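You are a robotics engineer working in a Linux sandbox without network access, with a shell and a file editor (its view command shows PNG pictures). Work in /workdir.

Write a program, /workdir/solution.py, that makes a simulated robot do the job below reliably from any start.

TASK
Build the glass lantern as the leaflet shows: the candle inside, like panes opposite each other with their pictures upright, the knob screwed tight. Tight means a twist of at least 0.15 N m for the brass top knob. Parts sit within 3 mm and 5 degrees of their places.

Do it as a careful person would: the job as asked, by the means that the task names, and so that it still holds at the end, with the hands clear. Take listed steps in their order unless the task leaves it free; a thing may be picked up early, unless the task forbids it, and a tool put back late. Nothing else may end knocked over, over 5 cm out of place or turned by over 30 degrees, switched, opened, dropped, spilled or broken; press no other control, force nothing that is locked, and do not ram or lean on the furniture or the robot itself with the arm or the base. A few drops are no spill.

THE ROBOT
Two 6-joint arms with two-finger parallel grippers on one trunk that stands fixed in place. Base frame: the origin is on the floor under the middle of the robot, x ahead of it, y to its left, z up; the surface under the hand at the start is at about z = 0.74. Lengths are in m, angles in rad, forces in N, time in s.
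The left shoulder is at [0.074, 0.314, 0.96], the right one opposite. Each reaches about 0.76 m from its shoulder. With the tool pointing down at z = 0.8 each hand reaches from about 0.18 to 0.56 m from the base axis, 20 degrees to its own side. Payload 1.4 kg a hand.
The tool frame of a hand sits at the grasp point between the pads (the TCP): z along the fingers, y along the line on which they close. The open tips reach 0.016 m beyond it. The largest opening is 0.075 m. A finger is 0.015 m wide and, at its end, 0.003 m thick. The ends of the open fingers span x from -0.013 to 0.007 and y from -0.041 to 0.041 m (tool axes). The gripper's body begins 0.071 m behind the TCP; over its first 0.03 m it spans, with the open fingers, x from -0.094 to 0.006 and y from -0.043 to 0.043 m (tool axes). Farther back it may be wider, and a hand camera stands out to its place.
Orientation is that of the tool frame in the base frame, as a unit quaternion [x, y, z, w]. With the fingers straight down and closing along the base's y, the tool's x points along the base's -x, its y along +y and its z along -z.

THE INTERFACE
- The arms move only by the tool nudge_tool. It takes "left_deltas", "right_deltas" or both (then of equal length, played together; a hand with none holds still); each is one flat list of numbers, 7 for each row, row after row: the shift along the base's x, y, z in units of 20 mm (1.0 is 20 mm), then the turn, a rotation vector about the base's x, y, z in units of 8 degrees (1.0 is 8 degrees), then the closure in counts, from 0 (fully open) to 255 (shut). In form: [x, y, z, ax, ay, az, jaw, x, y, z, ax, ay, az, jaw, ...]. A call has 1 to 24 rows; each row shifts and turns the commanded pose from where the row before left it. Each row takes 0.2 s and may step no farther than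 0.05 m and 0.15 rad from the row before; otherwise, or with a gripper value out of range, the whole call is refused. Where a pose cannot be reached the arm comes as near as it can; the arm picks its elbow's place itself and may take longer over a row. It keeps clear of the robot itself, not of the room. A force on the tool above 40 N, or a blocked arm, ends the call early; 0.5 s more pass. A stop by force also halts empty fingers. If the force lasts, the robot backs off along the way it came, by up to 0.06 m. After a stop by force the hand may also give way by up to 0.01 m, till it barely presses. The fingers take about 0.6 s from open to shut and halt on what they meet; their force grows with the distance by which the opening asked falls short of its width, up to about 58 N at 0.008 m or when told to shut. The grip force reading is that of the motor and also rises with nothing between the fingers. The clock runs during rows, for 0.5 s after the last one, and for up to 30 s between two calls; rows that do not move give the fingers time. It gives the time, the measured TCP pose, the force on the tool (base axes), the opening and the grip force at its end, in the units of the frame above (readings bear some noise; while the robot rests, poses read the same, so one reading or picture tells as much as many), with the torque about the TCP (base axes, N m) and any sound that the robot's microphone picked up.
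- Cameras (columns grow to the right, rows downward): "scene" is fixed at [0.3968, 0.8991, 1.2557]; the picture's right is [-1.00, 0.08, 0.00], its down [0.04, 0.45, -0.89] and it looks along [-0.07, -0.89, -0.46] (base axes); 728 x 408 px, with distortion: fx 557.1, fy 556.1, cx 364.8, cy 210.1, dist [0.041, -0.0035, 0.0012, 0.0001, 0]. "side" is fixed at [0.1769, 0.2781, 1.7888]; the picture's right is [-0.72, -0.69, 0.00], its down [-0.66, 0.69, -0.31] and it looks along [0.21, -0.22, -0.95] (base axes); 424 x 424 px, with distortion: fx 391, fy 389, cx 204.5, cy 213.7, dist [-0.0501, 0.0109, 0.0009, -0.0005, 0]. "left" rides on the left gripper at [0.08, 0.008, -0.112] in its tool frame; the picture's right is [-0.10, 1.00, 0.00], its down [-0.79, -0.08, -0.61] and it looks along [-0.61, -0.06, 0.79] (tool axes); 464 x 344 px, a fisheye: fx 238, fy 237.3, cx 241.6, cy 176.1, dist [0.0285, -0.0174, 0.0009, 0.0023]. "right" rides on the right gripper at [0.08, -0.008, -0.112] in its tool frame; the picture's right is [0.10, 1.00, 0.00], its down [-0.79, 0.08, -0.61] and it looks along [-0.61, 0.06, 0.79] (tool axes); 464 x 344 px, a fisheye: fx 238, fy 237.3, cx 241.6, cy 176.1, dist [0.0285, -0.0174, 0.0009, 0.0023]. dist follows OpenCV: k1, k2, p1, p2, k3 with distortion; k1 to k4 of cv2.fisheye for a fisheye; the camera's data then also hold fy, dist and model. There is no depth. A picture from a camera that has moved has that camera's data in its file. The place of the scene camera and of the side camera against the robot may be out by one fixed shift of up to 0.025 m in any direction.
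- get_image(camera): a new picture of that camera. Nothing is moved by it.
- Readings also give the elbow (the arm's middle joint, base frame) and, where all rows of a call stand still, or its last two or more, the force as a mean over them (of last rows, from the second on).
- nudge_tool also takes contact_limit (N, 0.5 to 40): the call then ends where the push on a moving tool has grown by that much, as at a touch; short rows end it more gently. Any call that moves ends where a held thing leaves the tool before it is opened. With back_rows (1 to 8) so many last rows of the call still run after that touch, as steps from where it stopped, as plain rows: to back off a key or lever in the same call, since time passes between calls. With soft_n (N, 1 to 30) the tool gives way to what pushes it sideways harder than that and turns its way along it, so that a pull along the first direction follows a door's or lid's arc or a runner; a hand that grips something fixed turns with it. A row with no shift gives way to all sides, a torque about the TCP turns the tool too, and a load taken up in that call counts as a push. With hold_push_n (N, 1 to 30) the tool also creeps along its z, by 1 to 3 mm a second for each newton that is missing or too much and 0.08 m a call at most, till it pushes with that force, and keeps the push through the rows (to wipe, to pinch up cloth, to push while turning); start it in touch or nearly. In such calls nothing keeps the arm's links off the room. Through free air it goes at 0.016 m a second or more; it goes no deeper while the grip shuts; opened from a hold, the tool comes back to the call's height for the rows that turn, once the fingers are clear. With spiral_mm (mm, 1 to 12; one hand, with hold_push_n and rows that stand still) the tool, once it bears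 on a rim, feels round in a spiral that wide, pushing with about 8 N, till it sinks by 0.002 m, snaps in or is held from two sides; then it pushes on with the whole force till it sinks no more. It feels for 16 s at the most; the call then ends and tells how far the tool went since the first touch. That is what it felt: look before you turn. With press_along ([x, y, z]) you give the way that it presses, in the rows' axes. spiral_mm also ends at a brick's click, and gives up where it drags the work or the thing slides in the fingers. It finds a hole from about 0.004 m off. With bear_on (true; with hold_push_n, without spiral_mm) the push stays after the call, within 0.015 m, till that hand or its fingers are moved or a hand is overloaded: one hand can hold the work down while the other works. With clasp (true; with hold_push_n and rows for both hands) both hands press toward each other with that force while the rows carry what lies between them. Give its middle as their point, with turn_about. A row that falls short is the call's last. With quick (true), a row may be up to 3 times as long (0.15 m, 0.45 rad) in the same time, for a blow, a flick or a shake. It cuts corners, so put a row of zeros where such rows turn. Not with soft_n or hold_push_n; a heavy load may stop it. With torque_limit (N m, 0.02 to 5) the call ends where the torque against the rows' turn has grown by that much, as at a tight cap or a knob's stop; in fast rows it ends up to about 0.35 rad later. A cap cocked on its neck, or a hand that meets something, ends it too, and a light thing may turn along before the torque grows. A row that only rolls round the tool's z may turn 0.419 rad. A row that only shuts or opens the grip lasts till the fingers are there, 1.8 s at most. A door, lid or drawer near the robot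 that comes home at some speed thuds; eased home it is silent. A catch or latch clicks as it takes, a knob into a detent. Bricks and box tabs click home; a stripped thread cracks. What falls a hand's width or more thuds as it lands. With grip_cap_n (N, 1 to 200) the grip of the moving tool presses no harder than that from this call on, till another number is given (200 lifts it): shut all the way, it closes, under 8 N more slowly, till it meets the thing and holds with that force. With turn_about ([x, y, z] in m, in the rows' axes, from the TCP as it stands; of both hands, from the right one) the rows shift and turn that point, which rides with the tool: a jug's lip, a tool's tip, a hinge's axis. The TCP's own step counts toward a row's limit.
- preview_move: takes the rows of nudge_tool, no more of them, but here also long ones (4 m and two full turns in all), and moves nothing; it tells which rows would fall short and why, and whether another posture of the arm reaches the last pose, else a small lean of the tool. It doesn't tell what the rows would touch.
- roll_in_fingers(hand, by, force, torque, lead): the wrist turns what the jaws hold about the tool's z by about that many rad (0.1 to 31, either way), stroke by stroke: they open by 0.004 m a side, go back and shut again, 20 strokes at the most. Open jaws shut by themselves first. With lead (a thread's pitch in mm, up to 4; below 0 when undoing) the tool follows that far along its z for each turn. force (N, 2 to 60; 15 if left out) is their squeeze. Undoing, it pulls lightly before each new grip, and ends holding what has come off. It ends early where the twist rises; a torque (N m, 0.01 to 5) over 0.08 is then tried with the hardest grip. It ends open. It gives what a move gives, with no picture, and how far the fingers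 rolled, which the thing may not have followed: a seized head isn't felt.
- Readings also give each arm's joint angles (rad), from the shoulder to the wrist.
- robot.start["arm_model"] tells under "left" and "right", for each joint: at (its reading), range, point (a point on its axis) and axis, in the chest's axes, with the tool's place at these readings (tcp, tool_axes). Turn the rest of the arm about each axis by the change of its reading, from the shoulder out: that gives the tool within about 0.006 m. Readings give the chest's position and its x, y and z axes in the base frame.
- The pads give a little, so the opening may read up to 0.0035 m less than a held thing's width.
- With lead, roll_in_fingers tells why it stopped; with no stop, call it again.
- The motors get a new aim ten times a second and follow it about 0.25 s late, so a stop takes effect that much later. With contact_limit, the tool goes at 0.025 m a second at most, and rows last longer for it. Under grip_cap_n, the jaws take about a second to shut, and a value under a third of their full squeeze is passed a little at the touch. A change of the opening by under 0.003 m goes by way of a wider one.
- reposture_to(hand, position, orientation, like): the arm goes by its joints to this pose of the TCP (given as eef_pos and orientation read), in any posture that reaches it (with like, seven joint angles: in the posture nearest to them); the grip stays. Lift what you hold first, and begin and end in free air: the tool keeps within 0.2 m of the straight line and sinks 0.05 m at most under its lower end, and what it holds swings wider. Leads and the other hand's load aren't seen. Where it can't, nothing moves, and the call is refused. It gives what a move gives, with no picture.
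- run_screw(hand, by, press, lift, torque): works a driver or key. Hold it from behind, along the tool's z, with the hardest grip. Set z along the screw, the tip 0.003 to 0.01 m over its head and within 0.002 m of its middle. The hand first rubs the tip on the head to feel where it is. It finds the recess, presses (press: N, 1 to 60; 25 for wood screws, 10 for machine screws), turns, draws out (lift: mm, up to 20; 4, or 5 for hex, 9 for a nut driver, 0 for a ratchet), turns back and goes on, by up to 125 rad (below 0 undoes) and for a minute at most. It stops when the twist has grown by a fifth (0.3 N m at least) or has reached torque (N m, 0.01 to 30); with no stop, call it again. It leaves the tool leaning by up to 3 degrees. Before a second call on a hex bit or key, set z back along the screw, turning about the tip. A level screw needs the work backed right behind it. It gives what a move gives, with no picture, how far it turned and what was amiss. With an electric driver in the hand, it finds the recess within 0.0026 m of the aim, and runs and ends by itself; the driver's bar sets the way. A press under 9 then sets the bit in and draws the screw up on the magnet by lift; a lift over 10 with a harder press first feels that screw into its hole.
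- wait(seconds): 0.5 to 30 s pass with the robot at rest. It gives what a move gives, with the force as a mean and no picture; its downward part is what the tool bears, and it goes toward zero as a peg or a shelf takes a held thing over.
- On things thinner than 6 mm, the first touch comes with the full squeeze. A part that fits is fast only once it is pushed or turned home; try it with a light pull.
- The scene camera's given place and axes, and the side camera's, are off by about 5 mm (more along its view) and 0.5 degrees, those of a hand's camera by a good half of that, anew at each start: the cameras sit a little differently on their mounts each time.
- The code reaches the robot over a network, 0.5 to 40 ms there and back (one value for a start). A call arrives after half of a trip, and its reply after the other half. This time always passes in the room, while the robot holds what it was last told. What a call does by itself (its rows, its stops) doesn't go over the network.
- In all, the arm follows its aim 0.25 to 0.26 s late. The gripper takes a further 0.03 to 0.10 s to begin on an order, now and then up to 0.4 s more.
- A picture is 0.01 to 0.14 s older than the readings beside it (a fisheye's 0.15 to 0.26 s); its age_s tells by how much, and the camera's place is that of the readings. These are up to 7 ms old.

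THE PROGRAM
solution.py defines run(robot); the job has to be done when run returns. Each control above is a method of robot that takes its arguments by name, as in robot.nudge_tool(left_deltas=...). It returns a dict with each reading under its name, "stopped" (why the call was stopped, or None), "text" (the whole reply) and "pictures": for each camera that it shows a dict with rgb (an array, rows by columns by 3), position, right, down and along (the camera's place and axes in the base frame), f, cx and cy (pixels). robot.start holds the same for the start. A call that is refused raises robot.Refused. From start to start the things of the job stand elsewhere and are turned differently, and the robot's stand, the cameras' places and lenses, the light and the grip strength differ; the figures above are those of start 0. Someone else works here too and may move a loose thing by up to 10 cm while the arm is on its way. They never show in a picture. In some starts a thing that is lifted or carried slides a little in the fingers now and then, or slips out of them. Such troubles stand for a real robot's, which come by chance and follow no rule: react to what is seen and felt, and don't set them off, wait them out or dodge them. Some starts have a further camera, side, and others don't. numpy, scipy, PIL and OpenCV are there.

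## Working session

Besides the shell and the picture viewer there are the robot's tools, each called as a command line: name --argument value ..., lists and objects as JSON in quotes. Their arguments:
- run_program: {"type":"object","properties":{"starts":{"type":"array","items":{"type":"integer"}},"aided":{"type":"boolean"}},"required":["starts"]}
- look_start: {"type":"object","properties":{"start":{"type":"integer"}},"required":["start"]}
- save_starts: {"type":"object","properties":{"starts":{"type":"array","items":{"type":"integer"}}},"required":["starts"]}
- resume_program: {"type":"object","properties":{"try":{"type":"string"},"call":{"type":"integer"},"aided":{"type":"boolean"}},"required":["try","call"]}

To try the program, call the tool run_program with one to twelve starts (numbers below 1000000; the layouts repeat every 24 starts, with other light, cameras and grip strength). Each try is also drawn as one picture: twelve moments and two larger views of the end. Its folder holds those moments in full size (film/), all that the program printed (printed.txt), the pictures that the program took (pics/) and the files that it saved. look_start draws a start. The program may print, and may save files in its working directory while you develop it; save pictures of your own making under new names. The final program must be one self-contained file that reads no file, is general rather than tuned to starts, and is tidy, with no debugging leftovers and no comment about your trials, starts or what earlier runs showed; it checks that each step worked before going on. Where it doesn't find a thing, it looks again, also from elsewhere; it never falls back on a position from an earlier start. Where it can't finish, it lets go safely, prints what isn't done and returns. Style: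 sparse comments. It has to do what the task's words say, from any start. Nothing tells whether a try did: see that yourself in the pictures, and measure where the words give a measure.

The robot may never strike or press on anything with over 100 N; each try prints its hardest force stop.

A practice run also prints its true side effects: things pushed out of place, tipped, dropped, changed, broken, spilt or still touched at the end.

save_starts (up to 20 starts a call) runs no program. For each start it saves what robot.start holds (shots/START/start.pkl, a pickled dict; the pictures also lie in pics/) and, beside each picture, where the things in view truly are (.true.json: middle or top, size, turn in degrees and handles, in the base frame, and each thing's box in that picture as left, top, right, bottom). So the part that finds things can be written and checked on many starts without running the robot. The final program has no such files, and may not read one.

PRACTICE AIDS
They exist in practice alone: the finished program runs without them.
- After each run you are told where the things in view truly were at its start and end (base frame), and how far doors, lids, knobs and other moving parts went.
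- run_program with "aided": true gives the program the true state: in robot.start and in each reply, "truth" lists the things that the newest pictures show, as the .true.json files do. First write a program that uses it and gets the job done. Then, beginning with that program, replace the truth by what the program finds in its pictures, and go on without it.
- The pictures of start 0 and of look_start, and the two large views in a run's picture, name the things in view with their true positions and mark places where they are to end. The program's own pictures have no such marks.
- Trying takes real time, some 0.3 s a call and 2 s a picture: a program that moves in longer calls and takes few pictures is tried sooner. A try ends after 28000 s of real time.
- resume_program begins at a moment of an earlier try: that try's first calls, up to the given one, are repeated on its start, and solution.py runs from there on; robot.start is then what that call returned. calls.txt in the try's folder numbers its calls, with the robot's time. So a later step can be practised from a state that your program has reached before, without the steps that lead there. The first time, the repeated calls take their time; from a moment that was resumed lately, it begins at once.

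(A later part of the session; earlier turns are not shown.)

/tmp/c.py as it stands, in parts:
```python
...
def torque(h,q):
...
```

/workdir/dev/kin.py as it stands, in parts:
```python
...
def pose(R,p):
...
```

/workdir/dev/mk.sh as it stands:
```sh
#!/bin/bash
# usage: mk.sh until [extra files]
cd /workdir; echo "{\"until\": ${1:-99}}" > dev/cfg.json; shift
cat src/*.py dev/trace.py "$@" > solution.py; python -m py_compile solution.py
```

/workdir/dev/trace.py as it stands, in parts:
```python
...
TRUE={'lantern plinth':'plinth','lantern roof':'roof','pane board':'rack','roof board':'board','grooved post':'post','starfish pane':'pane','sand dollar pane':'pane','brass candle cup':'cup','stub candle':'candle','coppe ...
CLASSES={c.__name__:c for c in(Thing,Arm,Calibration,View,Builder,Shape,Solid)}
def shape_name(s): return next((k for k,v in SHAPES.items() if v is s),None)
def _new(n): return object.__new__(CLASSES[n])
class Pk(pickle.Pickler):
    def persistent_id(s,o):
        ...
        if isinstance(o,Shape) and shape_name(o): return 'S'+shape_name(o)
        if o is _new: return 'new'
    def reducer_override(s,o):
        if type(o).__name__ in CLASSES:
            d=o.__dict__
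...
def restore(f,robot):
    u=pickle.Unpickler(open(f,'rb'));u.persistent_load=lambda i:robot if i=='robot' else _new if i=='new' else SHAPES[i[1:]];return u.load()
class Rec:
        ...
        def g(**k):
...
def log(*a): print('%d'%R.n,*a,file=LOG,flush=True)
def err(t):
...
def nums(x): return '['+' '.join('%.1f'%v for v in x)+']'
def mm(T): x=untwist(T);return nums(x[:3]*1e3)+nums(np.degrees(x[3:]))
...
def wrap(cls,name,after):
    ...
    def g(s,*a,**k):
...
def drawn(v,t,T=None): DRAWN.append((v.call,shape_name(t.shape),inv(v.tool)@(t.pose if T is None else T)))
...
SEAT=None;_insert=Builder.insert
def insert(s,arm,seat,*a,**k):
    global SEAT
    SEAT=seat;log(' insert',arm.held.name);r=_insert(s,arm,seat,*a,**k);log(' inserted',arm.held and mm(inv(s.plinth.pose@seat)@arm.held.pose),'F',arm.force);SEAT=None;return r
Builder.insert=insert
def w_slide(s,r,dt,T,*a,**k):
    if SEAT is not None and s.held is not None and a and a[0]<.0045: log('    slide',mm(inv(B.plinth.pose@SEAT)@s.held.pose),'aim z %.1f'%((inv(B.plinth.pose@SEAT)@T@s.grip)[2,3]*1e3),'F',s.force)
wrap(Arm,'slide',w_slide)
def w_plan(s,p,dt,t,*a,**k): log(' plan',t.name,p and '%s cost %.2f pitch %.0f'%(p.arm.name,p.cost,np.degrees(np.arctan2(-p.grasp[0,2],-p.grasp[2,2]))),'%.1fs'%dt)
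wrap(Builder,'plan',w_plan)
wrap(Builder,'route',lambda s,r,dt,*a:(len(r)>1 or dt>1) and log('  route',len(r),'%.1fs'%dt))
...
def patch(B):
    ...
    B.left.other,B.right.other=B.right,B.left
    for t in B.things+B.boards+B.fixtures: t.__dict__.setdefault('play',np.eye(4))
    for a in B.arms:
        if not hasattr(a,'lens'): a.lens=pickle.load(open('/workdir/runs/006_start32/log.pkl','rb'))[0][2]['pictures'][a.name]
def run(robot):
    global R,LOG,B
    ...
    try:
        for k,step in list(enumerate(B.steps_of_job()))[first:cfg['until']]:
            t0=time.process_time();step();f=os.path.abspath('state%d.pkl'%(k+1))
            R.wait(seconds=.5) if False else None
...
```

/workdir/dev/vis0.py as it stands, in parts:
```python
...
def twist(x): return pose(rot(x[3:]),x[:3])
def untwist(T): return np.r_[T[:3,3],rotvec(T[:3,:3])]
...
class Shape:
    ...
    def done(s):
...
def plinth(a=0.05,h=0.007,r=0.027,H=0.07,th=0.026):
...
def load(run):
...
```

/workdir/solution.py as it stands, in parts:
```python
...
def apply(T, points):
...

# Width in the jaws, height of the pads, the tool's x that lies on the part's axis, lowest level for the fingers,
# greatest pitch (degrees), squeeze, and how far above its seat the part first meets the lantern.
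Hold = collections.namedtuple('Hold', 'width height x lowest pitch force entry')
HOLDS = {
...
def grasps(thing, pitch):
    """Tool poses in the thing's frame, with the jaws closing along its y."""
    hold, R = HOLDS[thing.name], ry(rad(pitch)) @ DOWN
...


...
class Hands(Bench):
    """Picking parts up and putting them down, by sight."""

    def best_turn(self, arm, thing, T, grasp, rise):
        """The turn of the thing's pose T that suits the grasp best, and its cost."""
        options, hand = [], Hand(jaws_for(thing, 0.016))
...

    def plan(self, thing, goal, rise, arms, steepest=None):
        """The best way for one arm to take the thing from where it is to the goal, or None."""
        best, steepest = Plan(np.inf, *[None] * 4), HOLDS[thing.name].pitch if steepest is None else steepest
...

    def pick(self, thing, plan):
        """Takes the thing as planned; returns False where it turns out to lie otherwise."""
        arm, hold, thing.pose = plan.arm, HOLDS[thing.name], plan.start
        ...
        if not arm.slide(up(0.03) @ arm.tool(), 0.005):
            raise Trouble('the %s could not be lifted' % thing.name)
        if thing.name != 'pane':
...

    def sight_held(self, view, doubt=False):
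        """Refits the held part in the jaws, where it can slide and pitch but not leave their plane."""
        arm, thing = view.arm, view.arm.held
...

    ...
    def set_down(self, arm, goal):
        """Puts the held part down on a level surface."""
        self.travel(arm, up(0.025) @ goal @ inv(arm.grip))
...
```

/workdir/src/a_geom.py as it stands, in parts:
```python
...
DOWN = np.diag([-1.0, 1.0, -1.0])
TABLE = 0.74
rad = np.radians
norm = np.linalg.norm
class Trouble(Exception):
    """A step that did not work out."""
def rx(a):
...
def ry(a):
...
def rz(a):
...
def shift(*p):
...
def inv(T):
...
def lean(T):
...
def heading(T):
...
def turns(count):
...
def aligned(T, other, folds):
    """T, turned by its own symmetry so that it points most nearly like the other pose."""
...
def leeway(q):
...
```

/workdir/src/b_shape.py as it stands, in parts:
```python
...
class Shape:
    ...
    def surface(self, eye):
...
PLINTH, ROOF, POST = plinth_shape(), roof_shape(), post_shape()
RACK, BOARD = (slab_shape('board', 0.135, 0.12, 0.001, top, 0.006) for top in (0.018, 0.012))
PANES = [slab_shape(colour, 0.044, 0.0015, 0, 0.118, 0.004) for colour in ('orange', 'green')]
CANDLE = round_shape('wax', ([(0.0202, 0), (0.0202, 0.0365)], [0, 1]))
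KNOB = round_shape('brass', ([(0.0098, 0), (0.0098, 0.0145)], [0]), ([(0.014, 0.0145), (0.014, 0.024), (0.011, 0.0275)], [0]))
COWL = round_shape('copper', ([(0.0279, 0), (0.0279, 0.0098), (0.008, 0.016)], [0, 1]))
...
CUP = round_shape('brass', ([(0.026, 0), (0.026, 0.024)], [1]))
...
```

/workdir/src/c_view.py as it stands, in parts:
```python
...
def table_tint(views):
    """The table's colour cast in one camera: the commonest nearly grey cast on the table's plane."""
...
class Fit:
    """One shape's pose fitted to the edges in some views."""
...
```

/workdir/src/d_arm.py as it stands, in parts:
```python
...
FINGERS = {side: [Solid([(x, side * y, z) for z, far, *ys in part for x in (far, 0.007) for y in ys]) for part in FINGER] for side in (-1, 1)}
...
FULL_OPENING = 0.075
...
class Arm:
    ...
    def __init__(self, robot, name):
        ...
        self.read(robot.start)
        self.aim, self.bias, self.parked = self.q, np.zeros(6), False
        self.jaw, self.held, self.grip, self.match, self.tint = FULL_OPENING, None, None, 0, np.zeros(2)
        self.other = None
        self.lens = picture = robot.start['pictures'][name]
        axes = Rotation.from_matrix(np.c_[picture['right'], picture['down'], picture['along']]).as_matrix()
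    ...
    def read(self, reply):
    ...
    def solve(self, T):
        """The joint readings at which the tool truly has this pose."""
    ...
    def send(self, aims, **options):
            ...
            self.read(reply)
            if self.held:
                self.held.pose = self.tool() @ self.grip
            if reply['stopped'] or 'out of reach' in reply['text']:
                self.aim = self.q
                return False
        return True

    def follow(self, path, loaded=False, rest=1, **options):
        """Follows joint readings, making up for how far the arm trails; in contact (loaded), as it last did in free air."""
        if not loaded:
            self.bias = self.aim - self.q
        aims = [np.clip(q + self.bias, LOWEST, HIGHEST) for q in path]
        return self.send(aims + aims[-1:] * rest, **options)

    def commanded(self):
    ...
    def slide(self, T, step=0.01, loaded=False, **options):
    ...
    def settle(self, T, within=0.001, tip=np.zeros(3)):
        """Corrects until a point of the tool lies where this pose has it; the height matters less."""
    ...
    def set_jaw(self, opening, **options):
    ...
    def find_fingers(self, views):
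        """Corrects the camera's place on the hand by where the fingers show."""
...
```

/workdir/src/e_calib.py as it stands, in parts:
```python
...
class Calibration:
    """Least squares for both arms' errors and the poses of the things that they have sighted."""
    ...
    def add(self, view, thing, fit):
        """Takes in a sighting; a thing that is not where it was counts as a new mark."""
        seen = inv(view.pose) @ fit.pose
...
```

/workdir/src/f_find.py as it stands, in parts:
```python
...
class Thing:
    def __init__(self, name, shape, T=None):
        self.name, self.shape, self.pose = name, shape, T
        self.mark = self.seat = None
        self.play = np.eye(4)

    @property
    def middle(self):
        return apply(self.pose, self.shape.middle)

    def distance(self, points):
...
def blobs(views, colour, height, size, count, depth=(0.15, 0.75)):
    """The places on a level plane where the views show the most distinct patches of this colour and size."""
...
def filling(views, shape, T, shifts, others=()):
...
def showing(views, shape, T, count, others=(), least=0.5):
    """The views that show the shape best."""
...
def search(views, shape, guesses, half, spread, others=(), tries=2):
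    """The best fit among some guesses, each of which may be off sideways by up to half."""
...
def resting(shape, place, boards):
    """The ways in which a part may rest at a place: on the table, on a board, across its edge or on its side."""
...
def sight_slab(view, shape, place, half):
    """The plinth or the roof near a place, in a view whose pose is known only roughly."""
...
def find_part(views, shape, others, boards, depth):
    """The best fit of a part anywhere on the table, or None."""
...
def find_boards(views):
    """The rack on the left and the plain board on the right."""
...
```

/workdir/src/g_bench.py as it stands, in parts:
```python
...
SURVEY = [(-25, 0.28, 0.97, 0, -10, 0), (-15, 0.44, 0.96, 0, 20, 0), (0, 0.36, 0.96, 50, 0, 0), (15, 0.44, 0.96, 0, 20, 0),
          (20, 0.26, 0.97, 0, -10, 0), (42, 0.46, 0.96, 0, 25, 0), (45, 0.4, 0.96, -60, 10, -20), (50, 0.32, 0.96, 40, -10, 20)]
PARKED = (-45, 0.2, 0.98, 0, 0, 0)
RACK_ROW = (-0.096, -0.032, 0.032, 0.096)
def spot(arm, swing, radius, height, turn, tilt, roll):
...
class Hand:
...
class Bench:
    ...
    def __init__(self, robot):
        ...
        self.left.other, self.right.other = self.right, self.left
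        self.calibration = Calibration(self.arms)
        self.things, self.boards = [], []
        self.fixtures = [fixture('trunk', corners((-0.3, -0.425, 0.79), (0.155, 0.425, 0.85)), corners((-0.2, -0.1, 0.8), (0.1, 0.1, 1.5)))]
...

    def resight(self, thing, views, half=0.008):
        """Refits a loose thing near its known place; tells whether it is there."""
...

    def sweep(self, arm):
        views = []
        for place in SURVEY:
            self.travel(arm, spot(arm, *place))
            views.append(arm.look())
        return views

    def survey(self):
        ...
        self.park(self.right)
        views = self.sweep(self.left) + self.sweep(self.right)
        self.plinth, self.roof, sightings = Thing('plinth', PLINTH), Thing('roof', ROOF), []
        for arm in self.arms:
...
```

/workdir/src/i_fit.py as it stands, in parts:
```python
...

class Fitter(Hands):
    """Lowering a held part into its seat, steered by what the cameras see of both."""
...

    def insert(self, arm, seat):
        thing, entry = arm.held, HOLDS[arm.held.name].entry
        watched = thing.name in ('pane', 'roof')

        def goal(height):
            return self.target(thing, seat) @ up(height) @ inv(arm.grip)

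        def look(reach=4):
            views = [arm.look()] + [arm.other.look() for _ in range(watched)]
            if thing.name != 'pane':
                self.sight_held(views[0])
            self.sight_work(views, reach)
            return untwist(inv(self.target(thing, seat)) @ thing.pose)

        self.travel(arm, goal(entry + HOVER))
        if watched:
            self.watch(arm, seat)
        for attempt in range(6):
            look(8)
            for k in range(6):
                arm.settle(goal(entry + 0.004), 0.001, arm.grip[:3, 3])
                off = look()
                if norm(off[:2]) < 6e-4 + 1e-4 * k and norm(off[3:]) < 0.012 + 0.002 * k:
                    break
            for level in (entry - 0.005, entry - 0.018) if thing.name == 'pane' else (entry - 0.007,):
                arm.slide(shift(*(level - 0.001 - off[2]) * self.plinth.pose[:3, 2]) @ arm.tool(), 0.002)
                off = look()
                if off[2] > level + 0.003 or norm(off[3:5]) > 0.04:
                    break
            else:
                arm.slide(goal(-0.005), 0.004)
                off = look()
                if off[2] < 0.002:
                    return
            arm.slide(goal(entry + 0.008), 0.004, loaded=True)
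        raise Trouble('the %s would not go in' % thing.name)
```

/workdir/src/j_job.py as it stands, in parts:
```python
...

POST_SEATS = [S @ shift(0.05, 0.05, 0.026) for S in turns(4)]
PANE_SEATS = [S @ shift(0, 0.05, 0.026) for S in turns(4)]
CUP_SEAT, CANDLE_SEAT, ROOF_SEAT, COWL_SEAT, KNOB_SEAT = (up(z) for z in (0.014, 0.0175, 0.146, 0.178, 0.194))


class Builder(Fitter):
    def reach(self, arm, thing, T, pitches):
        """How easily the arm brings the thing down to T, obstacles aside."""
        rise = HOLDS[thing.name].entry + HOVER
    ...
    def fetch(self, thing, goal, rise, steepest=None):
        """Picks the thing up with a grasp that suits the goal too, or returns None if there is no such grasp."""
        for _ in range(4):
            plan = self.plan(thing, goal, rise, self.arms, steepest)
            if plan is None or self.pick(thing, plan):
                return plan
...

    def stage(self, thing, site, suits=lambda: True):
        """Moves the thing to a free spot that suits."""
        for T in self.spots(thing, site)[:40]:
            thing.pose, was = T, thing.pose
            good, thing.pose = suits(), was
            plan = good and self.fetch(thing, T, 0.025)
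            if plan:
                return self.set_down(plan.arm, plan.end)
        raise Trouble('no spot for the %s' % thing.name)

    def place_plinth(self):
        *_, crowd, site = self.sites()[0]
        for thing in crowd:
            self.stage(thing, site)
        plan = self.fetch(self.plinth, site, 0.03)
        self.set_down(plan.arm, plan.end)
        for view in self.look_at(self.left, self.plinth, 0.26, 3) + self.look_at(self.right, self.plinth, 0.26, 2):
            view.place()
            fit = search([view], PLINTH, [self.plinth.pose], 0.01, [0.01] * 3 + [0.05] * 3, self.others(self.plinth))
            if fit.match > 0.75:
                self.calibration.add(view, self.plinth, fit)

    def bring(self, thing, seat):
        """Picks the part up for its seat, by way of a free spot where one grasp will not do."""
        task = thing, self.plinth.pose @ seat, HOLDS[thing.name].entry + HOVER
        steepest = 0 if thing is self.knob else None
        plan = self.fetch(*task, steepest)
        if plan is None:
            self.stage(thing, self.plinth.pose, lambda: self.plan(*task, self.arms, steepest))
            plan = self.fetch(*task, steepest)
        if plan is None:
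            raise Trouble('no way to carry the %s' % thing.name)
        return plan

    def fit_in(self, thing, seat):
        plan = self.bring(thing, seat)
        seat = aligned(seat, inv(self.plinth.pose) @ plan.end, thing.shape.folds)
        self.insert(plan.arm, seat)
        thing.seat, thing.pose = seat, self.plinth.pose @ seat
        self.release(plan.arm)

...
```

```bash
cd /workdir; python - <<'E'
p='src/d_arm.py';s=open(p).read()
s=s.replace("""            if self.held:
                self.held.pose = self.tool() @ self.grip
            if reply['stopped'] or 'out of reach' in reply['text']:
                self.aim = self.q
                return False
        return True
""","""            if self.held:
                self.held.pose = self.tool() @ self.grip
            short = reply['stopped'] or 'out of reach' in reply['text']
            if short:
                self.aim = self.q
            if short and self.held:
                self.read(self.robot.wait(seconds=1))
            if self.held and self.opening < 0.4 * self.width:
                thing, self.held = self.held, None
                thing.lose('slipped out of the fingers')
            if short:
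                return False
        return True
""")
s=s.replace("""        self.jaw, self.held, self.grip, self.match, self.tint = FULL_OPENING, None, None, 0, np.zeros(2)
        self.other = None
""","""        self.jaw, self.width, self.match, self.tint = FULL_OPENING, 0, 0, np.zeros(2)
        self.other = self.held = self.grip = None
""")
open(p,'w').write(s)

p='src/f_find.py';s=open(p).read()
s=s.replace("""        self.mark = self.seat = None
        self.play = np.eye(4)
""","""        self.mark = self.seat = None
        self.play, self.lost = np.eye(4), False

    def lose(self, how):
        self.seat, self.play, self.lost = None, np.eye(4), True
        raise Trouble('the %s %s' % (self.name, how))
""")
open(p,'w').write(s)

p='src/g_bench.py';s=open(p).read()
a=s.index('    def resight(')
s=s[:a]+'''    def nearest_arm(self, thing):
        return min((arm for arm in self.arms if not arm.held), key=lambda arm: norm(arm.middle - thing.middle))

    def resight(self, thing, views, half=0.008):
        """Refits a loose thing near its known place; tells whether it is there."""
        shape, others = thing.shape, self.others(thing)
        starts = [thing.pose] + (resting(shape, thing.middle, self.boards) if shape.folds > 4 else [])
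        spread = [0.004, 0.004, 0.001, 0.006 if shape is PLINTH else 0.03, 0.006 if shape in [PLINTH] + PANES else 0.03, 0.05]
        fit = search(views, shape, starts, half, spread, others, tries=3) if views else None
        if not fit or fit.score < 0.25:
            return False
        thing.pose, thing.lost = aligned(fit.pose, thing.pose, shape.folds), False
        return True

    def inspect(self, thing):
        return self.resight(thing, self.look_at(self.nearest_arm(thing), thing, 0.13 + 0.5 * norm(np.ptp(thing.shape.hull, axis=0)), 2))

    def sweep(self, arm, jitter=0):
        views, arm.jaw = [], FULL_OPENING
        for place in SURVEY:
            T = spot(arm, *place + jitter * self.random.uniform(-1, 1, 6) * [8, 0.02, 0, 10, 0, 0])
            if self.clearance(arm, arm.solve(T), Hand(FULL_OPENING)) > 0.02 and leeway(arm.solve(T)) > -0.03:
                self.travel(arm, T)
                views.append(arm.look())
        return views

    def locate(self, thing, views):
        """Searches the views for a thing that may lie anywhere; tells whether something like it shows."""
        others = [other for other in self.things if other is not thing and not other.lost]
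        fit = find_part(views, thing.shape, others, self.boards, self.depth)
        if fit and fit.score > 0.15:
            thing.pose = fit.pose
        return bool(fit and fit.score > 0.15)

    def refit_boards(self, views):
        """Follows the boards, and with the rack what stands in it."""
        for board in self.boards:
            near = showing(views, board.shape, board.pose, 4, least=0.3)
            fit = near and search(near, board.shape, [board.pose], 0.11, [0.01, 0.01, 0.001, 0.003, 0.003, 0.1])
            if fit and fit.score > 0.3:
                for thing in self.posts + self.panes:
                    if thing.seat is None and lean(thing.pose) < 0.2 and board.distance(thing.pose[:3, 3]) < 0.002:
                        thing.pose = fit.pose @ inv(board.pose) @ thing.pose
                board.pose = fit.pose

    def find(self, thing):
        """Looks for a lost thing: near its last place first, then all over the table."""
        views = self.look_at(self.nearest_arm(thing), thing, 0.27, 3)
        for arm in [None] + [arm for arm in self.arms if not arm.held] * 2:
            views += self.sweep(arm, 1) if arm else []
            self.refit_boards(views)
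            if self.resight(thing, showing(views, thing.shape, thing.pose, 3, self.others(thing), 0.3)) and self.inspect(thing):
                return
            if self.locate(thing, views) and self.inspect(thing):
                return
        thing.lost = True
        raise Trouble('the %s cannot be found' % thing.name)

    def calibrate(self, views):
        """Finds the plinth and the roof, and from their sightings the errors of both arms."""
        self.calibration, self.plinth, self.roof, sightings = Calibration(self.arms), Thing('plinth', PLINTH), Thing('roof', ROOF), []
        for arm in self.arms:
            own = [view for view in views if view.arm is arm]
            arm.find_fingers(own[:5])
            arm.tint = table_tint(own)
            for place in blobs(own, 'dark', TABLE + 0.024, 0.14, 3):
                for view in showing(own, PLINTH, shift(*place[:2], TABLE), 5, least=0.7):
                    fits = [(sight_slab(view, thing.shape, place, 0.04), thing) for thing in (self.plinth, self.roof)]
                    fit, thing = max(fits, key=lambda item: item[0].match)
                    if fit.match > 0.78 and fit.count > 200:
                        sightings.append((view, thing, fit))
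        for view, thing, fit in sorted(sightings, key=lambda item: (item[1] is self.roof, -item[2].match)):
            if thing.pose is None or norm((fit.pose - thing.pose)[:3, 3]) < 0.1:
                self.calibration.add(view, thing, fit)
        for view in views:
            view.place()
        if self.plinth.pose is None or self.roof.pose is None:
            raise Trouble('the plinth or the roof does not show')

    def survey(self):
        """Looks over the table with both hands and finds all parts."""
        jitter, self.calibration = int(bool(self.calibration)), True
        views = self.sweep(self.left, jitter) + self.sweep(self.right, jitter)
        self.calibrate(views)
        self.boards = [Thing(name, shape, fit.pose) for name, shape, fit in zip(('rack', 'board'), (RACK, BOARD), find_boards(views))]
        rack = self.boards[0].pose
        self.posts = [Thing('post', POST, rack @ shift(x, -0.08, 0.018)) for x in RACK_ROW]
        self.panes = [Thing('pane', PANES[0], rack @ pose(ry(0.05) @ rz(np.pi / 2), [x, 0.04, 0.006])) for x in RACK_ROW]
        self.things = [self.plinth, self.roof] + self.posts + self.panes
        oranges = []
        for pane in self.panes:
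            near = showing(views, pane.shape, pane.pose, 3, self.others(pane), 0.2)
            oranges.append(np.subtract(*[filling(near, shape, pane.pose, np.zeros((1, 3)), self.others(pane))[0] for shape in PANES]))
        for k in np.argsort(oranges)[:2]:
            self.panes[k].shape = PANES[1]
        x, y = rack[0, 3], rack[1, 3] - 0.3
        self.depth = x - 0.21, x + 0.24
        wedge = [(x + dx, y + dy, z) for dx, z in ((0.19, TABLE), (0.39, TABLE), (0.39, 1.01)) for dy in (-0.25, 0.25)]
        self.fixtures[1:] = [fixture('leaflet', wedge)]
        small = [Thing(*kind, shift(x, y, TABLE)) for kind in (('cup', CUP), ('candle', CANDLE), ('cowl', COWL), ('knob', KNOB))]
        self.cup, self.candle, self.cowl, self.knob = small
        for thing in small:
            thing.lost = not self.locate(thing, views)
            self.things.append(thing)
        for thing in sorted(small, key=lambda thing: thing.middle[1]):
            thing.lost = thing.lost or not self.inspect(thing)
'''
s=s.replace("        self.calibration = Calibration(self.arms)\n","        self.calibration = None\n")
open(p,'w').write(s)
E
cat > src/h_hands.py <<'E'


# ---------------------------------------------------------------- handling

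# Width in the jaws, height of the pads, the tool's x that lies on the part's axis, lowest level for the fingers,
# greatest pitch (degrees), squeeze, and how far above its seat the part first meets the lantern.
Hold = collections.namedtuple('Hold', 'width height x lowest pitch force entry')
HOLDS = {
    'plinth': Hold(0.044, 0.02, -0.002, 0.016, 30, 45, 0),
    'cup': Hold(0.052, 0.019, -0.002, 0.0138, 30, 25, 0.012),
    'candle': Hold(0.0404, 0.03, -0.002, 0.0235, 50, 15, 0.0205),
    'post': Hold(0.018, 0.1, -0.002, 0, 50, 30, 0.011),
    'pane': Hold(0.003, 0.09, -0.024, 0, 40, 50, 0.131),
    'roof': Hold(0.04, 0.022, -0.002, 0.0145, 30, 45, 0.011),
    'cowl': Hold(0.056, 0.006, -0.002, 0.0015, 30, 25, 0.026),
    'knob': Hold(0.028, 0.0195, 0, 0.006, 50, 25, 0.004),
}
HOVER, LIFT, APPROACH = 0.014, 0.025, 0.042
IN_JAWS = (0.003, 3e-4, 0.002, 0.005, 0.05, 0.005)
FINGER_PROFILE = np.vstack([part.points for part in FINGERS[1]])
Plan = collections.namedtuple('Plan', 'cost arm grasp lean start end')


def up(height):
    return shift(0, 0, height)


def lifted(T, height):
    """The shift that lifts a thing out of its place: along its axis if it stands, else straight up."""
    return shift(*height * (T[:3, 2] if lean(T) < 0.2 else Z))


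def back(T, distance):
    return T @ shift(0, 0, -distance)


def grasps(thing, pitch):
    """Tool poses in the thing's frame, with the jaws closing along its y."""
    hold, R = HOLDS[thing.name], ry(rad(pitch)) @ DOWN
    p = hold.height * Z - R @ [hold.x, 0, 0.008]
    p[2] = max(p[2], hold.lowest - (FINGER_PROFILE @ R[2]).min())
    return [pose(R, p + y * Y) for y in ((-0.048, 0.048) if thing.shape is PLINTH else (0,))]


def jaws_for(thing, gap):
    return min(FULL_OPENING, HOLDS[thing.name].width + gap)


def stance(thing, angle):
    """The thing's pose once the jaws have shut, and the opening to start from; a pane can be tipped towards the robot in its slot."""
    level = rz(heading(thing.pose))
    T = thing.pose if angle is None else pose(level @ rx(rad(angle) * np.sign(level[0, 1])), thing.pose[:3, 3])
    return T, jaws_for(thing, 0.016 + 0.24 * norm((T - thing.pose)[:3, 2]))


class Hands(Bench):
    """Picking parts up and putting them down, by sight."""

    def best_turn(self, arm, thing, T, jaw, grasp, rise):
        """The turn of the thing's pose T that suits the grasp best, and its cost."""
        options, hand = [], Hand(jaw)
        for S in turns(thing.shape.folds):
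            tool = T @ S @ grasp
            q = arm.solve(tool)
            slack = leeway(q)
            if slack > 0.02:
                slack = min(slack, leeway(arm.solve(lifted(T, rise) @ tool)), leeway(arm.solve(back(tool, APPROACH))))
            if slack > 0.02:
                options.append((0.02 / slack + 0.05 * abs(q[5]) + 2 * abs(tool[2, 1]), T @ S, tool))
        best = np.inf, None
        for cost, U, tool in sorted(options, key=lambda item: item[0]):
            if cost + 0.2 < best[0] and self.clearance(arm, arm.solve(tool), hand, thing) > 0:
                gap = min(self.clearance(arm, arm.solve(P), hand, thing) for P in (up(0.01) @ tool, back(tool, APPROACH)))
                if gap > 0.002 and cost + 0.002 / min(gap, 0.01) < best[0]:
                    best = cost + 0.002 / min(gap, 0.01), U
        return best

    def plan(self, thing, goal, rise, steepest=None):
        """The best way for one arm to take the thing from where it is to the goal, or None."""
        best, steepest = Plan(np.inf, *[None] * 5), HOLDS[thing.name].pitch if steepest is None else steepest
        angles = (None, 0, 3, 5, 7) if thing.name == 'pane' else (None,)
        for angle, pitch, arm in itertools.product(angles, sorted(range(-steepest, steepest + 1, 10), key=abs), self.arms):
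            cost = abs(pitch) / 60 + 0.08 * angles.index(angle)
            for grasp in grasps(thing, pitch) if cost + 0.5 < best.cost else ():
                first, start = self.best_turn(arm, thing, *stance(thing, angle), grasp, LIFT)
                if cost + first < best.cost:
                    last, end = self.best_turn(arm, thing, goal, jaws_for(thing, 0.016), grasp, rise)
                    best = min(best, Plan(cost + first + last, arm, grasp, angle, start, end), key=lambda plan: plan.cost)
        return best if best.arm else None

    def pick(self, thing, plan):
        """Takes the thing as planned; returns False where it turns out to lie otherwise."""
        arm, hold = plan.arm, HOLDS[thing.name]
        planned = thing.pose = aligned(thing.pose, plan.start, thing.shape.folds)
        tool, arm.jaw = plan.start @ plan.grasp, stance(thing, plan.lean)[1]
        stations = [back(plan.grasp, d) for d in (0.07, 0.055, APPROACH) if leeway(arm.solve(back(tool, d))) > 0.01][:1] + [back(plan.grasp, 0.03)]
        if thing.name == 'pane':  # edge on, it would hardly show
            stations = [shift(0, -0.055 * np.sign(planned[0, 1]), 0) @ back(plan.grasp, APPROACH)]
        for station in stations:
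            self.travel(arm, stance(thing, plan.lean)[0] @ station)
            if not self.resight(thing, [arm.look()]):
                thing.lose('is not where it was')
            off = untwist(inv(planned) @ thing.pose)
            if norm(off[:3]) > 0.008 or norm(off[3:]) > 0.15:
                return False
        start, arm.jaw = stance(thing, plan.lean)
        tool = start @ plan.grasp
        if thing.name == 'pane':
            self.travel(arm, back(tool, APPROACH))
        for distance in (APPROACH if thing.name == 'pane' else 0.03, 0.012):
            arm.settle(back(tool, distance), 0.0015)
        arm.slide(tool, 0.004)
        arm.settle(tool)
        arm.set_jaw(0, grip_cap_n=hold.force)
        arm.set_jaw(0)
        if not -0.0045 < arm.opening - hold.width < 0.003 or arm.opening < 4e-4:
            self.let_go(arm, jaws_for(thing, 0.03))
            thing.lose('was missed')
        off = untwist(inv(start) @ arm.tool() @ inv(plan.grasp)) * [1, 0, 1, 0, 1, 0]
        arm.held, arm.grip, arm.width = thing, inv(twist(off) @ plan.grasp), arm.opening
        if not arm.slide(lifted(start, LIFT) @ arm.tool(), 0.005):
            raise Trouble('the %s could not be lifted' % thing.name)
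        if thing.name != 'pane':
            self.sight_held(arm.look(), True)
        return True

    def sight_held(self, view, doubt=False):
        """Refits the held part in the jaws, where it can slide and pitch but not leave their plane."""
        arm, thing = view.arm, view.arm.held
        start, others = view.tool @ arm.grip, self.others(thing)
        fits = [Fit([view], thing.shape, start, IN_JAWS, 3, others)]
        if doubt or fits[0].match < 0.7 * arm.match:
            seeds = [view.tool @ twist([x, 0, z, 0, a, 0]) @ arm.grip for x, z, a in
                     ((0, 0, 0), (0.003, 0, 0), (-0.003, 0, 0), (0, 0.004, 0), (0, 0, 0.06), (0, 0, -0.06))]
            fits += [Fit([view], thing.shape, start, IN_JAWS, 8, others, seed) for seed in seeds]
        fit = max(fits, key=lambda fit: fit.match)
        arm.grip, arm.match, thing.pose = inv(view.tool) @ fit.pose, fit.match, fit.pose
        return fit

    @staticmethod
    def let_go(arm, opening):
        arm.held = None
        arm.set_jaw(opening)
        arm.slide(back(arm.tool(), APPROACH), 0.008)

    def set_down(self, arm, goal):
        """Puts the held part down on a level surface."""
        thing = arm.held
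        self.travel(arm, up(LIFT) @ goal @ inv(arm.grip))
        self.sight_held(arm.look())
        tool = goal @ inv(arm.grip)
        arm.slide(up(0.008) @ tool)
        arm.settle(up(0.008) @ tool)
        arm.slide(up(-0.003) @ tool, 0.003)
        self.let_go(arm, jaws_for(thing, 0.012))
        thing.pose = goal
        if not self.resight(thing, [arm.look()]):
            thing.lose('is not where it was put')
E
python - <<'E'
p='/workdir/src/i_fit.py';s=open(p).read()
a=s.index('    def insert(')
s=s[:a]+'''    def insert(self, arm, seat):
        thing, entry = arm.held, HOLDS[arm.held.name].entry
        watched = thing.name in ('pane', 'roof')

        def goal(height):
            return self.target(thing, seat) @ up(height) @ inv(arm.grip)

        def look(reach=4):
            views = [arm.look()] + [arm.other.look() for _ in range(watched)]
            if thing.name != 'pane':
                self.sight_held(views[0])
            matches = self.sight_work(views, reach)
            if max(matches[part] for part in (self.plinth, self.roof) if part in matches) < 0.4:
                self.plinth.lose('is not where it was')
            return untwist(inv(self.target(thing, seat)) @ thing.pose)

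        self.travel(arm, goal(entry + HOVER))
        if watched:
            self.watch(arm, seat)
        for attempt in range(5):
            look(8)
            for k in range(6):
                arm.settle(goal(entry + 0.004), 0.001, arm.grip[:3, 3])
                off = look()
                if norm(off[:2]) < 6e-4 + 1e-4 * k and norm(off[3:]) < 0.012 + 0.002 * k:
                    break
            for level in (entry - 0.005, entry - 0.018) if thing.name == 'pane' else (entry - 0.007,):
                arm.slide(shift(*(level - 0.001 - off[2]) * self.plinth.pose[:3, 2]) @ arm.tool(), 0.002)
                off = look()
                if off[2] > max(level + 0.003, 0.002) or norm(off[3:5]) > 0.04:
                    break
            else:
                arm.slide(goal(-0.005), 0.004)
                if look()[2] < 0.002:
                    return
            arm.slide(goal(entry + 0.008), 0.004, loaded=True)
        raise Trouble('the %s would not go in' % thing.name)

    def misfit(self, thing, views):
        """How the part lies against its seat, or None if it does not show there."""
        self.sight_work(views)
        due = self.target(thing, thing.seat)
        fit = Fit(views, thing.shape, due, [0.002] * 3 + [0.02] * 3, 5, self.others(thing))
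        return untwist(inv(due) @ fit.pose) if fit.match > 0.4 else None

    def check(self, thing, arm):
        """Makes sure that a part sits in its place now that it is let go, if need be from other sides."""
        for again in (False, True):
            views = self.look_at(arm, thing, 0.2, 2) if again else [arm.look()]
            off = self.misfit(thing, views) if views else None
            if off is not None and norm(off[:3]) < 0.0025 and norm(off[3:5]) < rad(4):
                return
        thing.lose('does not sit in its place')

    # ---- the knob

    def screw(self, arm):
        """Runs the knob down its thread stroke by stroke, from the grip that set it on, and tightens it."""
        knob, height = self.knob, THREAD
        grasp, start = grasps(knob, 0)[0], pose(rz(heading(inv(self.target(knob, KNOB_SEAT)) @ knob.pose)))

        def at(angle):
            return self.target(knob, KNOB_SEAT) @ start @ pose(rz(-angle), (height - 5e-4) * Z) @ grasp

        def turn(a, b, step, **options):
            return arm.follow([arm.solve(at(angle)) for angle in np.linspace(a, b, int(abs(b - a) / step) + 2)[1:]], True, **options)

        first, last = (max([0] + list(itertools.takewhile(lambda a: leeway(arm.solve(at(way * a))) > 0.06, np.arange(0.1, 4, 0.1)))) * way
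                       for way in (-1, 1))
        knob.seat, arm.held, angle, running = KNOB_SEAT @ up(height), None, 0, []
        for _ in range(int(2 * np.pi * THREAD / PITCH * 1.6 / max(last - first, 1)) + 2):
            free = turn(angle, last, 0.08, rest=0, torque_limit=0.12)
            running += [arm.torque[2]] * free
            arm.set_jaw(jaws_for(knob, 0.014))
            turn(-heading(inv(at(0) @ inv(grasp)) @ arm.tool() @ inv(grasp)) if not free else last, first, 0.14)
            arm.settle(at(first))
            off = self.misfit(knob, [arm.look()])
            if off is None:
                self.let_go(arm, FULL_OPENING)
                knob.lose('is not on its stud')
            height, angle = height + off[2], first
            knob.seat, home = KNOB_SEAT @ up(height), not free and height < 0.0018
            arm.settle(at(first))
            arm.set_jaw(0, grip_cap_n=50 if home else 20)
            twists = [0]
            while home and angle < min(last, first + 1.2):
                turn(angle, angle + 0.04, 0.04, rest=3)
                angle += 0.04
                twists.append(arm.torque[2] - np.median(running or [0.05]))
                if np.mean(twists[-2:]) > TIGHT:
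                    return self.let_go(arm, jaws_for(knob, 0.02))
        self.let_go(arm, FULL_OPENING)
        raise Trouble('the knob does not come tight')
'''
s=s.replace('''class Fitter(Hands):''','''POST_SEATS = [S @ shift(0.05, 0.05, 0.026) for S in turns(4)]
PANE_SEATS = [S @ shift(0, 0.05, 0.026) for S in turns(4)]
CUP_SEAT, CANDLE_SEAT, ROOF_SEAT, COWL_SEAT, KNOB_SEAT = (up(z) for z in (0.014, 0.0175, 0.146, 0.178, 0.194))
THREAD, PITCH = 0.006, 0.001
TIGHT = 0.23  # N m beyond the running friction, well over the 0.15 asked for


class Fitter(Hands):''')
open(p,'w').write(s)
p='/workdir/src/j_job.py';s=open(p).read()
s=s[:s.index('POST_SEATS = ')]+s[s.index('class Builder'):]
s=s.replace("the job\n\nclass","the job\n\nclass").replace("self.plan(thing, goal, rise, self.arms, steepest)","self.plan(thing, goal, rise, steepest)")
a=s.index('    def stage(')
s=s[:a]+'''    def stage(self, thing, site, suits=lambda: True):
        """Moves the thing to a free spot: one that suits, or else one from which more can be done."""
        spots = [T for T in self.spots(thing, site) if norm((T - thing.pose)[:3]) > 0.05]
        spots = spots[:20] + spots[20::max(1, len(spots) // 40)]
        for choosy, T in itertools.product((True, False), spots):
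            thing.pose, was = T, thing.pose
            good, thing.pose = not choosy or suits(), was
            plan = good and self.fetch(thing, T, LIFT)
            if plan:
                return self.set_down(plan.arm, plan.end)
        raise Trouble('there is no spot for the %s' % thing.name)

    def place_plinth(self):
        """Clears a site and moves the plinth there; both arms then take their bearings on it."""
        for *_, crowd, site in self.sites()[:12]:
            if self.plan(self.plinth, site, LIFT):
                break
        for thing in crowd:
            self.stage(thing, site)
        plan = self.fetch(self.plinth, site, LIFT)
        if plan is None:
            raise Trouble('there is no way to carry the plinth')
        self.set_down(plan.arm, plan.end)
        for view in self.look_at(self.left, self.plinth, 0.26, 3) + self.look_at(self.right, self.plinth, 0.26, 2):
            view.place()
            fit = search([view], PLINTH, [self.plinth.pose], 0.01, [0.01] * 3 + [0.05] * 3, self.others(self.plinth))
            if fit.match > 0.75:
                self.calibration.add(view, self.plinth, fit)

    def bring(self, thing, seat):
        """Picks the part up for its seat, by way of free spots where one grasp will not do."""
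        task = thing, self.plinth.pose @ seat, HOLDS[thing.name].entry + HOVER, 0 if thing is self.knob else None
        for hop in range(4):
            plan = self.fetch(*task)
            if plan:
                return plan
            if thing.name in ('post', 'pane'):
                break
            self.stage(thing, self.plinth.pose, lambda: self.plan(*task))
        raise Trouble('there is no way to carry the %s' % thing.name)

    def fit_in(self, thing, seat):
        arm = next((arm for arm in self.arms if arm.held is thing), None)
        if arm is None:
            plan = self.bring(thing, seat)
            arm, thing.end = plan.arm, inv(self.plinth.pose) @ plan.end
        seat = aligned(seat, thing.end, thing.shape.folds)
        self.insert(arm, seat)
        if thing is self.knob:
            self.screw(arm)
        else:
            self.let_go(arm, jaws_for(thing, 0.012))
            thing.seat, thing.pose = seat, self.plinth.pose @ seat
        self.check(thing, arm.other if thing.name == 'pane' else arm)

    def steps(self):
        """The leaflet's steps, in their order: what each is called and how it is done."""
        yield 'finding the parts', self.survey
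        yield 'the plinth', self.place_plinth
        orange, green = ([pane for pane in self.panes if pane.shape is shape] for shape in PANES)
        sides = dict(zip(orange + green, [PANE_SEATS[k] for k in (0, 2, 1, 3)]))
        parts = [(self.cup, CUP_SEAT), (self.candle, CANDLE_SEAT), *zip(self.posts, POST_SEATS), *((pane, sides[pane]) for pane in self.panes),
                 (self.roof, ROOF_SEAT), (self.cowl, COWL_SEAT), (self.knob, KNOB_SEAT @ up(THREAD))]
        for thing, seat in parts:
            yield 'the ' + thing.name, functools.partial(self.fit_in, thing, seat)

    def persist(self, step):
        """Tries a step a few times, looking first for whatever has gone astray."""
        for tries_left in range(4, -1, -1):
            try:
                for thing in self.things:
                    if thing.lost:
                        self.find(thing)
                return step()
            except (Trouble, self.robot.Refused) as trouble:
                if not tries_left:
                    raise
                print('Trying again: %s.' % trouble)
'''
open(p,'w').write(s)
E
```

```text
(no output)
```

```bash
cd /workdir; python - <<'E'
def sub(p,*pairs):
    p='/workdir/'+p;s=open(p).read()
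    for a,b in pairs:
        assert s.count(a)==1,(p,a,s.count(a));s=s.replace(a,b)
    open(p,'w').write(s)
open('/workdir/dev/ed.py','w').write('''def sub(p,*pairs):
    p='/workdir/'+p;s=open(p).read()
    for a,b in pairs:
        assert s.count(a)==1,(p,a,s.count(a));s=s.replace(a,b)
    open(p,'w').write(s)
def between(p,a,b,new):
    p='/workdir/'+p;s=open(p).read();i=s.index(a);j=s.index(b,i+1) if b else len(s);open(p,'w').write(s[:i]+new+s[j:])
''')
sub('src/d_arm.py',("self.other = self.held = self.grip = None","self.other = self.held = self.grip = self.plan = None"),
("self.aim, self.bias, self.parked = self.q, np.zeros(6), False","self.aim, self.bias, self.parked, self.swept = self.q, np.zeros(6), False, False"))
sub('src/g_bench.py',("""    def sweep(self, arm, jitter=0):
        views, arm.jaw = [], FULL_OPENING
        for place in SURVEY:
            T = spot(arm, *place + jitter * self.random.uniform(-1, 1, 6) * [8, 0.02, 0, 10, 0, 0])
""","""    def sweep(self, arm):
        \"\"\"Pictures of the arm's side of the table, from new places each time.\"\"\"
        jitter, views, arm.jaw, arm.swept = arm.swept, [], FULL_OPENING, True
        for place in SURVEY:
            T = spot(arm, *place + jitter * self.random.uniform(-1, 1, 6) * [8, 0.02, 0, 10, 0, 0])
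"""),("self.sweep(arm, 1) if arm","self.sweep(arm) if arm"),
("""        jitter, self.calibration = int(bool(self.calibration)), True
        views = self.sweep(self.left, jitter) + self.sweep(self.right, jitter)
""","""        views = self.sweep(self.left) + self.sweep(self.right)
"""))
sub('src/h_hands.py',("arm.held, arm.grip, arm.width = thing, inv(twist(off) @ plan.grasp), arm.opening","arm.held, arm.plan, arm.grip, arm.width = thing, plan, inv(twist(off) @ plan.grasp), arm.opening"))
sub('src/i_fit.py',("""            turn(-heading(inv(at(0) @ inv(grasp)) @ arm.tool() @ inv(grasp)) if not free else last, first, 0.14)
""","""            turn(min(np.linspace(first, last, 100), key=lambda a: norm(arm.solve(at(a)) - arm.q)), first, 0.14)
"""))
sub('src/j_job.py',("""        for _ in range(4):
            plan = self.plan(thing, goal, rise, steepest)
""","""        for arm in self.arms:
            if arm.held is thing:
                end = self.best_turn(arm, thing, goal, jaws_for(thing, 0.016), arm.plan.grasp, rise)[1]
                return None if end is None else arm.plan._replace(end=end)
            if arm.held:
                self.set_down(arm, arm.plan.start)
        for _ in range(4):
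            plan = self.plan(thing, goal, rise, steepest)
"""),("""        arm = next((arm for arm in self.arms if arm.held is thing), None)
        if arm is None:
            plan = self.bring(thing, seat)
            arm, thing.end = plan.arm, inv(self.plinth.pose) @ plan.end
        seat = aligned(seat, thing.end, thing.shape.folds)
""","""        plan = self.bring(thing, seat)
        arm, seat = plan.arm, aligned(seat, inv(self.plinth.pose) @ plan.end, thing.shape.folds)
"""))
open('/workdir/src/j_job.py','a').write('''
    def withdraw(self):
        """Puts back whatever is still held and takes the hands away."""
        for arm in sorted(self.arms, key=lambda arm: arm.held is not None):
            try:
                if arm.held:
                    self.set_down(arm, arm.plan.start)
                self.park(arm)
            except (Trouble, self.robot.Refused) as trouble:
                print('The %s hand is not clear: %s.' % (arm.name, trouble))


def run(robot):
    builder = Builder(robot)
    for name, step in builder.steps():
        try:
            builder.persist(step)
        except (Trouble, robot.Refused) as trouble:
            print('Not done: %s and all steps after it, as %s.' % (name, trouble))
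            break
    else:
        print('The lantern is built and its knob is tight.')
    builder.withdraw()
''')
s=open('/workdir/dev/trace.py').read()
a=s.index("    try:\n        for k,step in list(")
s=s[:a]+'''    k=-1
    try:
        for k,(name,step) in enumerate(B.steps()):
            if k<first: continue
            if k>=cfg['until']: break
            t0=time.process_time();B.persist(step);f=os.path.abspath('state%d.pkl'%(k+1))
            Pk(open(f,'wb')).dump(B);call=R.moves[-1][0]
            pickle.dump(dict(file=f,key=key(R.last),clock=R.last['clock'],call=call,step=k+1),open('/workdir/dev/states/%s_%d.idx'%(os.path.basename(os.getcwd()),k+1),'wb'))
            log('STEP',k,name,'done; resume at call',call,'clock %.0f cpu %.0f'%(R.last['clock'],time.process_time()-t0))
            if k==0: log(*[t.name+' '+err(t)+' LOST'*t.lost+';' for t in B.things if t.name not in('post','pane')])
        else: B.withdraw()
        print('ended')
    except Exception as e:
        log(traceback.format_exc()[-900:]);print('FAILED',k,repr(e));Pk(open('statefail.pkl','wb')).dump(B)
    finally: pickle.dump((VIEWS,DRAWN,R.moves),open('trace.pkl','wb'))
_print=print
def print(*a,**k):
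    _print(*a,**k)
    if not k and LOG is not None and LOG is not sys.stdout and str(a[0]).startswith('Trying'): log('TROUBLE',*a)
'''
s=s.replace("def w_plan(s,p,dt,t,*a,**k): log(' plan',t.name,p and '%s cost %.2f pitch %.0f'%(p.arm.name,p.cost,np.degrees(np.arctan2(-p.grasp[0,2],-p.grasp[2,2]))),'%.1fs'%dt)\nwrap(Builder,'plan',w_plan)",
"""_pick=Builder.pick
def pick(s,t,p): log(' pick',t.name,'%s cost %.2f pitch %.0f lean %s'%(p.arm.name,p.cost,np.degrees(np.arctan2(-p.grasp[0,2],-p.grasp[2,2])),p.lean));return _pick(s,t,p)
Builder.pick=pick
def w_misfit(s,r,dt,t,views): drawn(views[0],t,LASTF.pose);log('  misfit',t.name,'m%.2f n%d'%(LASTF.match,LASTF.count),mm(inv(s.target(t,t.seat))@LASTF.pose),'true',truerel(t))
wrap(Builder,'misfit',w_misfit)
def w_Fit(s,*a,**k):
    global LASTF
    LASTF=s
wrap(Fit,'__init__',w_Fit)
wrap(Builder,'locate',lambda s,r,dt,t,v:log('  locate',t.name,r,len(v),err(t),'%.1fs'%dt))
wrap(Builder,'set_down',lambda s,r,dt,a,g:log('  set down at',nums(g[:3,3]*1e3)))
def truerel(t):
    c=[x for x in R.truth if TRUE.get(x['name'])==t.name];p=[x for x in R.truth if x['name']=='lantern plinth']
    if not c or not p: return ''
    m=apply(t.seat,np.array([0,0,{'roof':.029,'candle':.0185}.get(t.name,t.shape.middle[2])-.013]));m=B.plinth.pose[:3,:3]@m+p[0]['centre'];x=min(c,key=lambda x:norm(m-x['centre']));return nums((x['centre']-m)*1e3)+' t%d'%x['tilt']
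def w_follow(s,r,dt,path,loaded=False,**k):
    if 'torque_limit' in k or k.get('rest')==3: log('    turn',r,len(path),'T %.2f'%s.torque[2])
wrap(Arm,'follow',w_follow)""")
s=s.replace("SEAT=seat;log(' insert',arm.held.name);r=_insert(s,arm,seat,*a,**k);log(","SEAT=seat;log(' insert',arm.held.name)\n    try: r=_insert(s,arm,seat,*a,**k)\n    finally: SEAT=None\n    log(")
s=s.replace("""        if type(o).__name__ in CLASSES:""","""        if type(o).__name__=='Plan': return _plan,tuple(o)
        if type(o).__name__ in CLASSES:""").replace("        if o is _new: return 'new'","        if o is _new: return 'new'\n        if o is _plan: return 'plan'").replace("_new if i=='new' else","_new if i=='new' else _plan if i=='plan' else").replace("def _new(n)","def _plan(*a): return Plan(*a)\ndef _new(n)")
s=s.replace("t.__dict__.setdefault('play',np.eye(4))","t.__dict__.setdefault('play',np.eye(4));t.__dict__.setdefault('lost',False)").replace("    for a in B.arms:\n        if not hasattr","    for a in B.arms:\n        a.__dict__.setdefault('swept',True);a.__dict__.setdefault('plan',None)\n        if not hasattr")
open('/workdir/dev/trace.py','w').write(s)
E
cat > dev/fake.py <<'E'
# offline planning check from saved survey states: python dev/fake.py RUN_DIR...
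import sys,pickle,os,numpy as np
os.makedirs('/tmp/fake',exist_ok=True);os.chdir('/tmp/fake')
exec(open('/workdir/solution.py').read())
def surveyed(d):
    global R,LOG,B
    R=Rec(type('F',(),dict(start={},Refused=KeyError))());LOG=open('/dev/null','w');B=restore(d+'/state1.pkl',R);patch(B)
    for a in B.arms: a.q=a.aim=a.solve(spot(a,*PARKED))
    return B
def dry(B):
    o=[]
    def pick(t,p): o.append('%s:%s%.0f%s/%.1f'%(t.name[:4],p.arm.name[0],np.degrees(np.arctan2(-p.grasp[0,2],-p.grasp[2,2]))+.01,'' if p.lean is None else 'L%d'%p.lean,p.cost));B.cur=t;return True
    def sd(arm,g): B.cur.pose=g;o.append('->%.2f,%.2f'%tuple(g[:2,3]))
    def fit(t,seat):
        try: p=B.bring(t,seat)
        except Trouble as e: o.append('!!'+str(e));p=None
        t.seat=seat;t.pose=B.plinth.pose@seat
        if t is B.knob and p:
            ok=[leeway(p.arm.solve(p.end@pose(rz(a))@p.grasp))>.06 for a in np.arange(-30,31)*.1];o.append('span%.1f'%(.1*sum(len(list(itertools.takewhile(bool,x))) for x in(ok[30:],ok[29::-1]))))
    B.pick,B.set_down,B.look_at,B.fit_in=pick,sd,lambda *a:[],fit
    for k,(n,step) in enumerate(B.steps()):
        try: k and step()
        except Trouble as e: o.append('!!'+str(e))
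    return o
if 'fake' in sys.argv[0]:
  for d in sys.argv[1:]:
    B=surveyed(d);t0=time.time();o=dry(B);print(d[-2:],*o,'%.0fs'%(time.time()-t0))
E
dev/mk.sh 1; python - <<'E'
import glob
exec(''.join(open(f).read() for f in sorted(glob.glob('/workdir/src/*.py'))))
import pickle
class F: start=pickle.load(open('/workdir/shots/0/start.pkl','rb'))
B=Builder(F())
for a in B.arms: print([(round(B.clearance(a,a.solve(spot(a,*p)),Hand(.075)),3),round(leeway(a.solve(spot(a,*p))),2)) for p in SURVEY])
E
```

```text
[(0.03, np.float64(0.05)), (0.03, np.float64(0.51)), (0.03, np.float64(0.18)), (0.03, np.float64(0.51)), (0.03, np.float64(0.07)), (0.03, np.float64(0.62)), (0.03, np.float64(0.68)), (np.float64(0.002), np.float64(0.32))]
[(0.03, np.float64(0.05)), (0.03, np.float64(0.51)), (0.03, np.float64(0.18)), (0.03, np.float64(0.51)), (0.03, np.float64(0.07)), (0.03, np.float64(0.62)), (0.03, np.float64(0.68)), (np.float64(0.002), np.float64(0.32))]
```

```bash
cd /workdir; sed -i 's/(50, 0.32, 0.96, 40, -10, 20)\]/(50, 0.35, 0.96, 40, -10, 20)]/' src/g_bench.py; dev/mk.sh 1; python - <<'E'
import glob
exec(''.join(open(f).read() for f in sorted(glob.glob('/workdir/src/*.py'))))
import pickle
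class F: start=pickle.load(open('/workdir/shots/0/start.pkl','rb'))
B=Builder(F())
for a in B.arms: print([(round(B.clearance(a,a.solve(spot(a,*p)),Hand(.075)),3),round(leeway(a.solve(spot(a,*p))),2)) for p in SURVEY[-1:]])
E
```

```text
[(np.float64(0.018), np.float64(0.29))]
[(np.float64(0.018), np.float64(0.29))]
```

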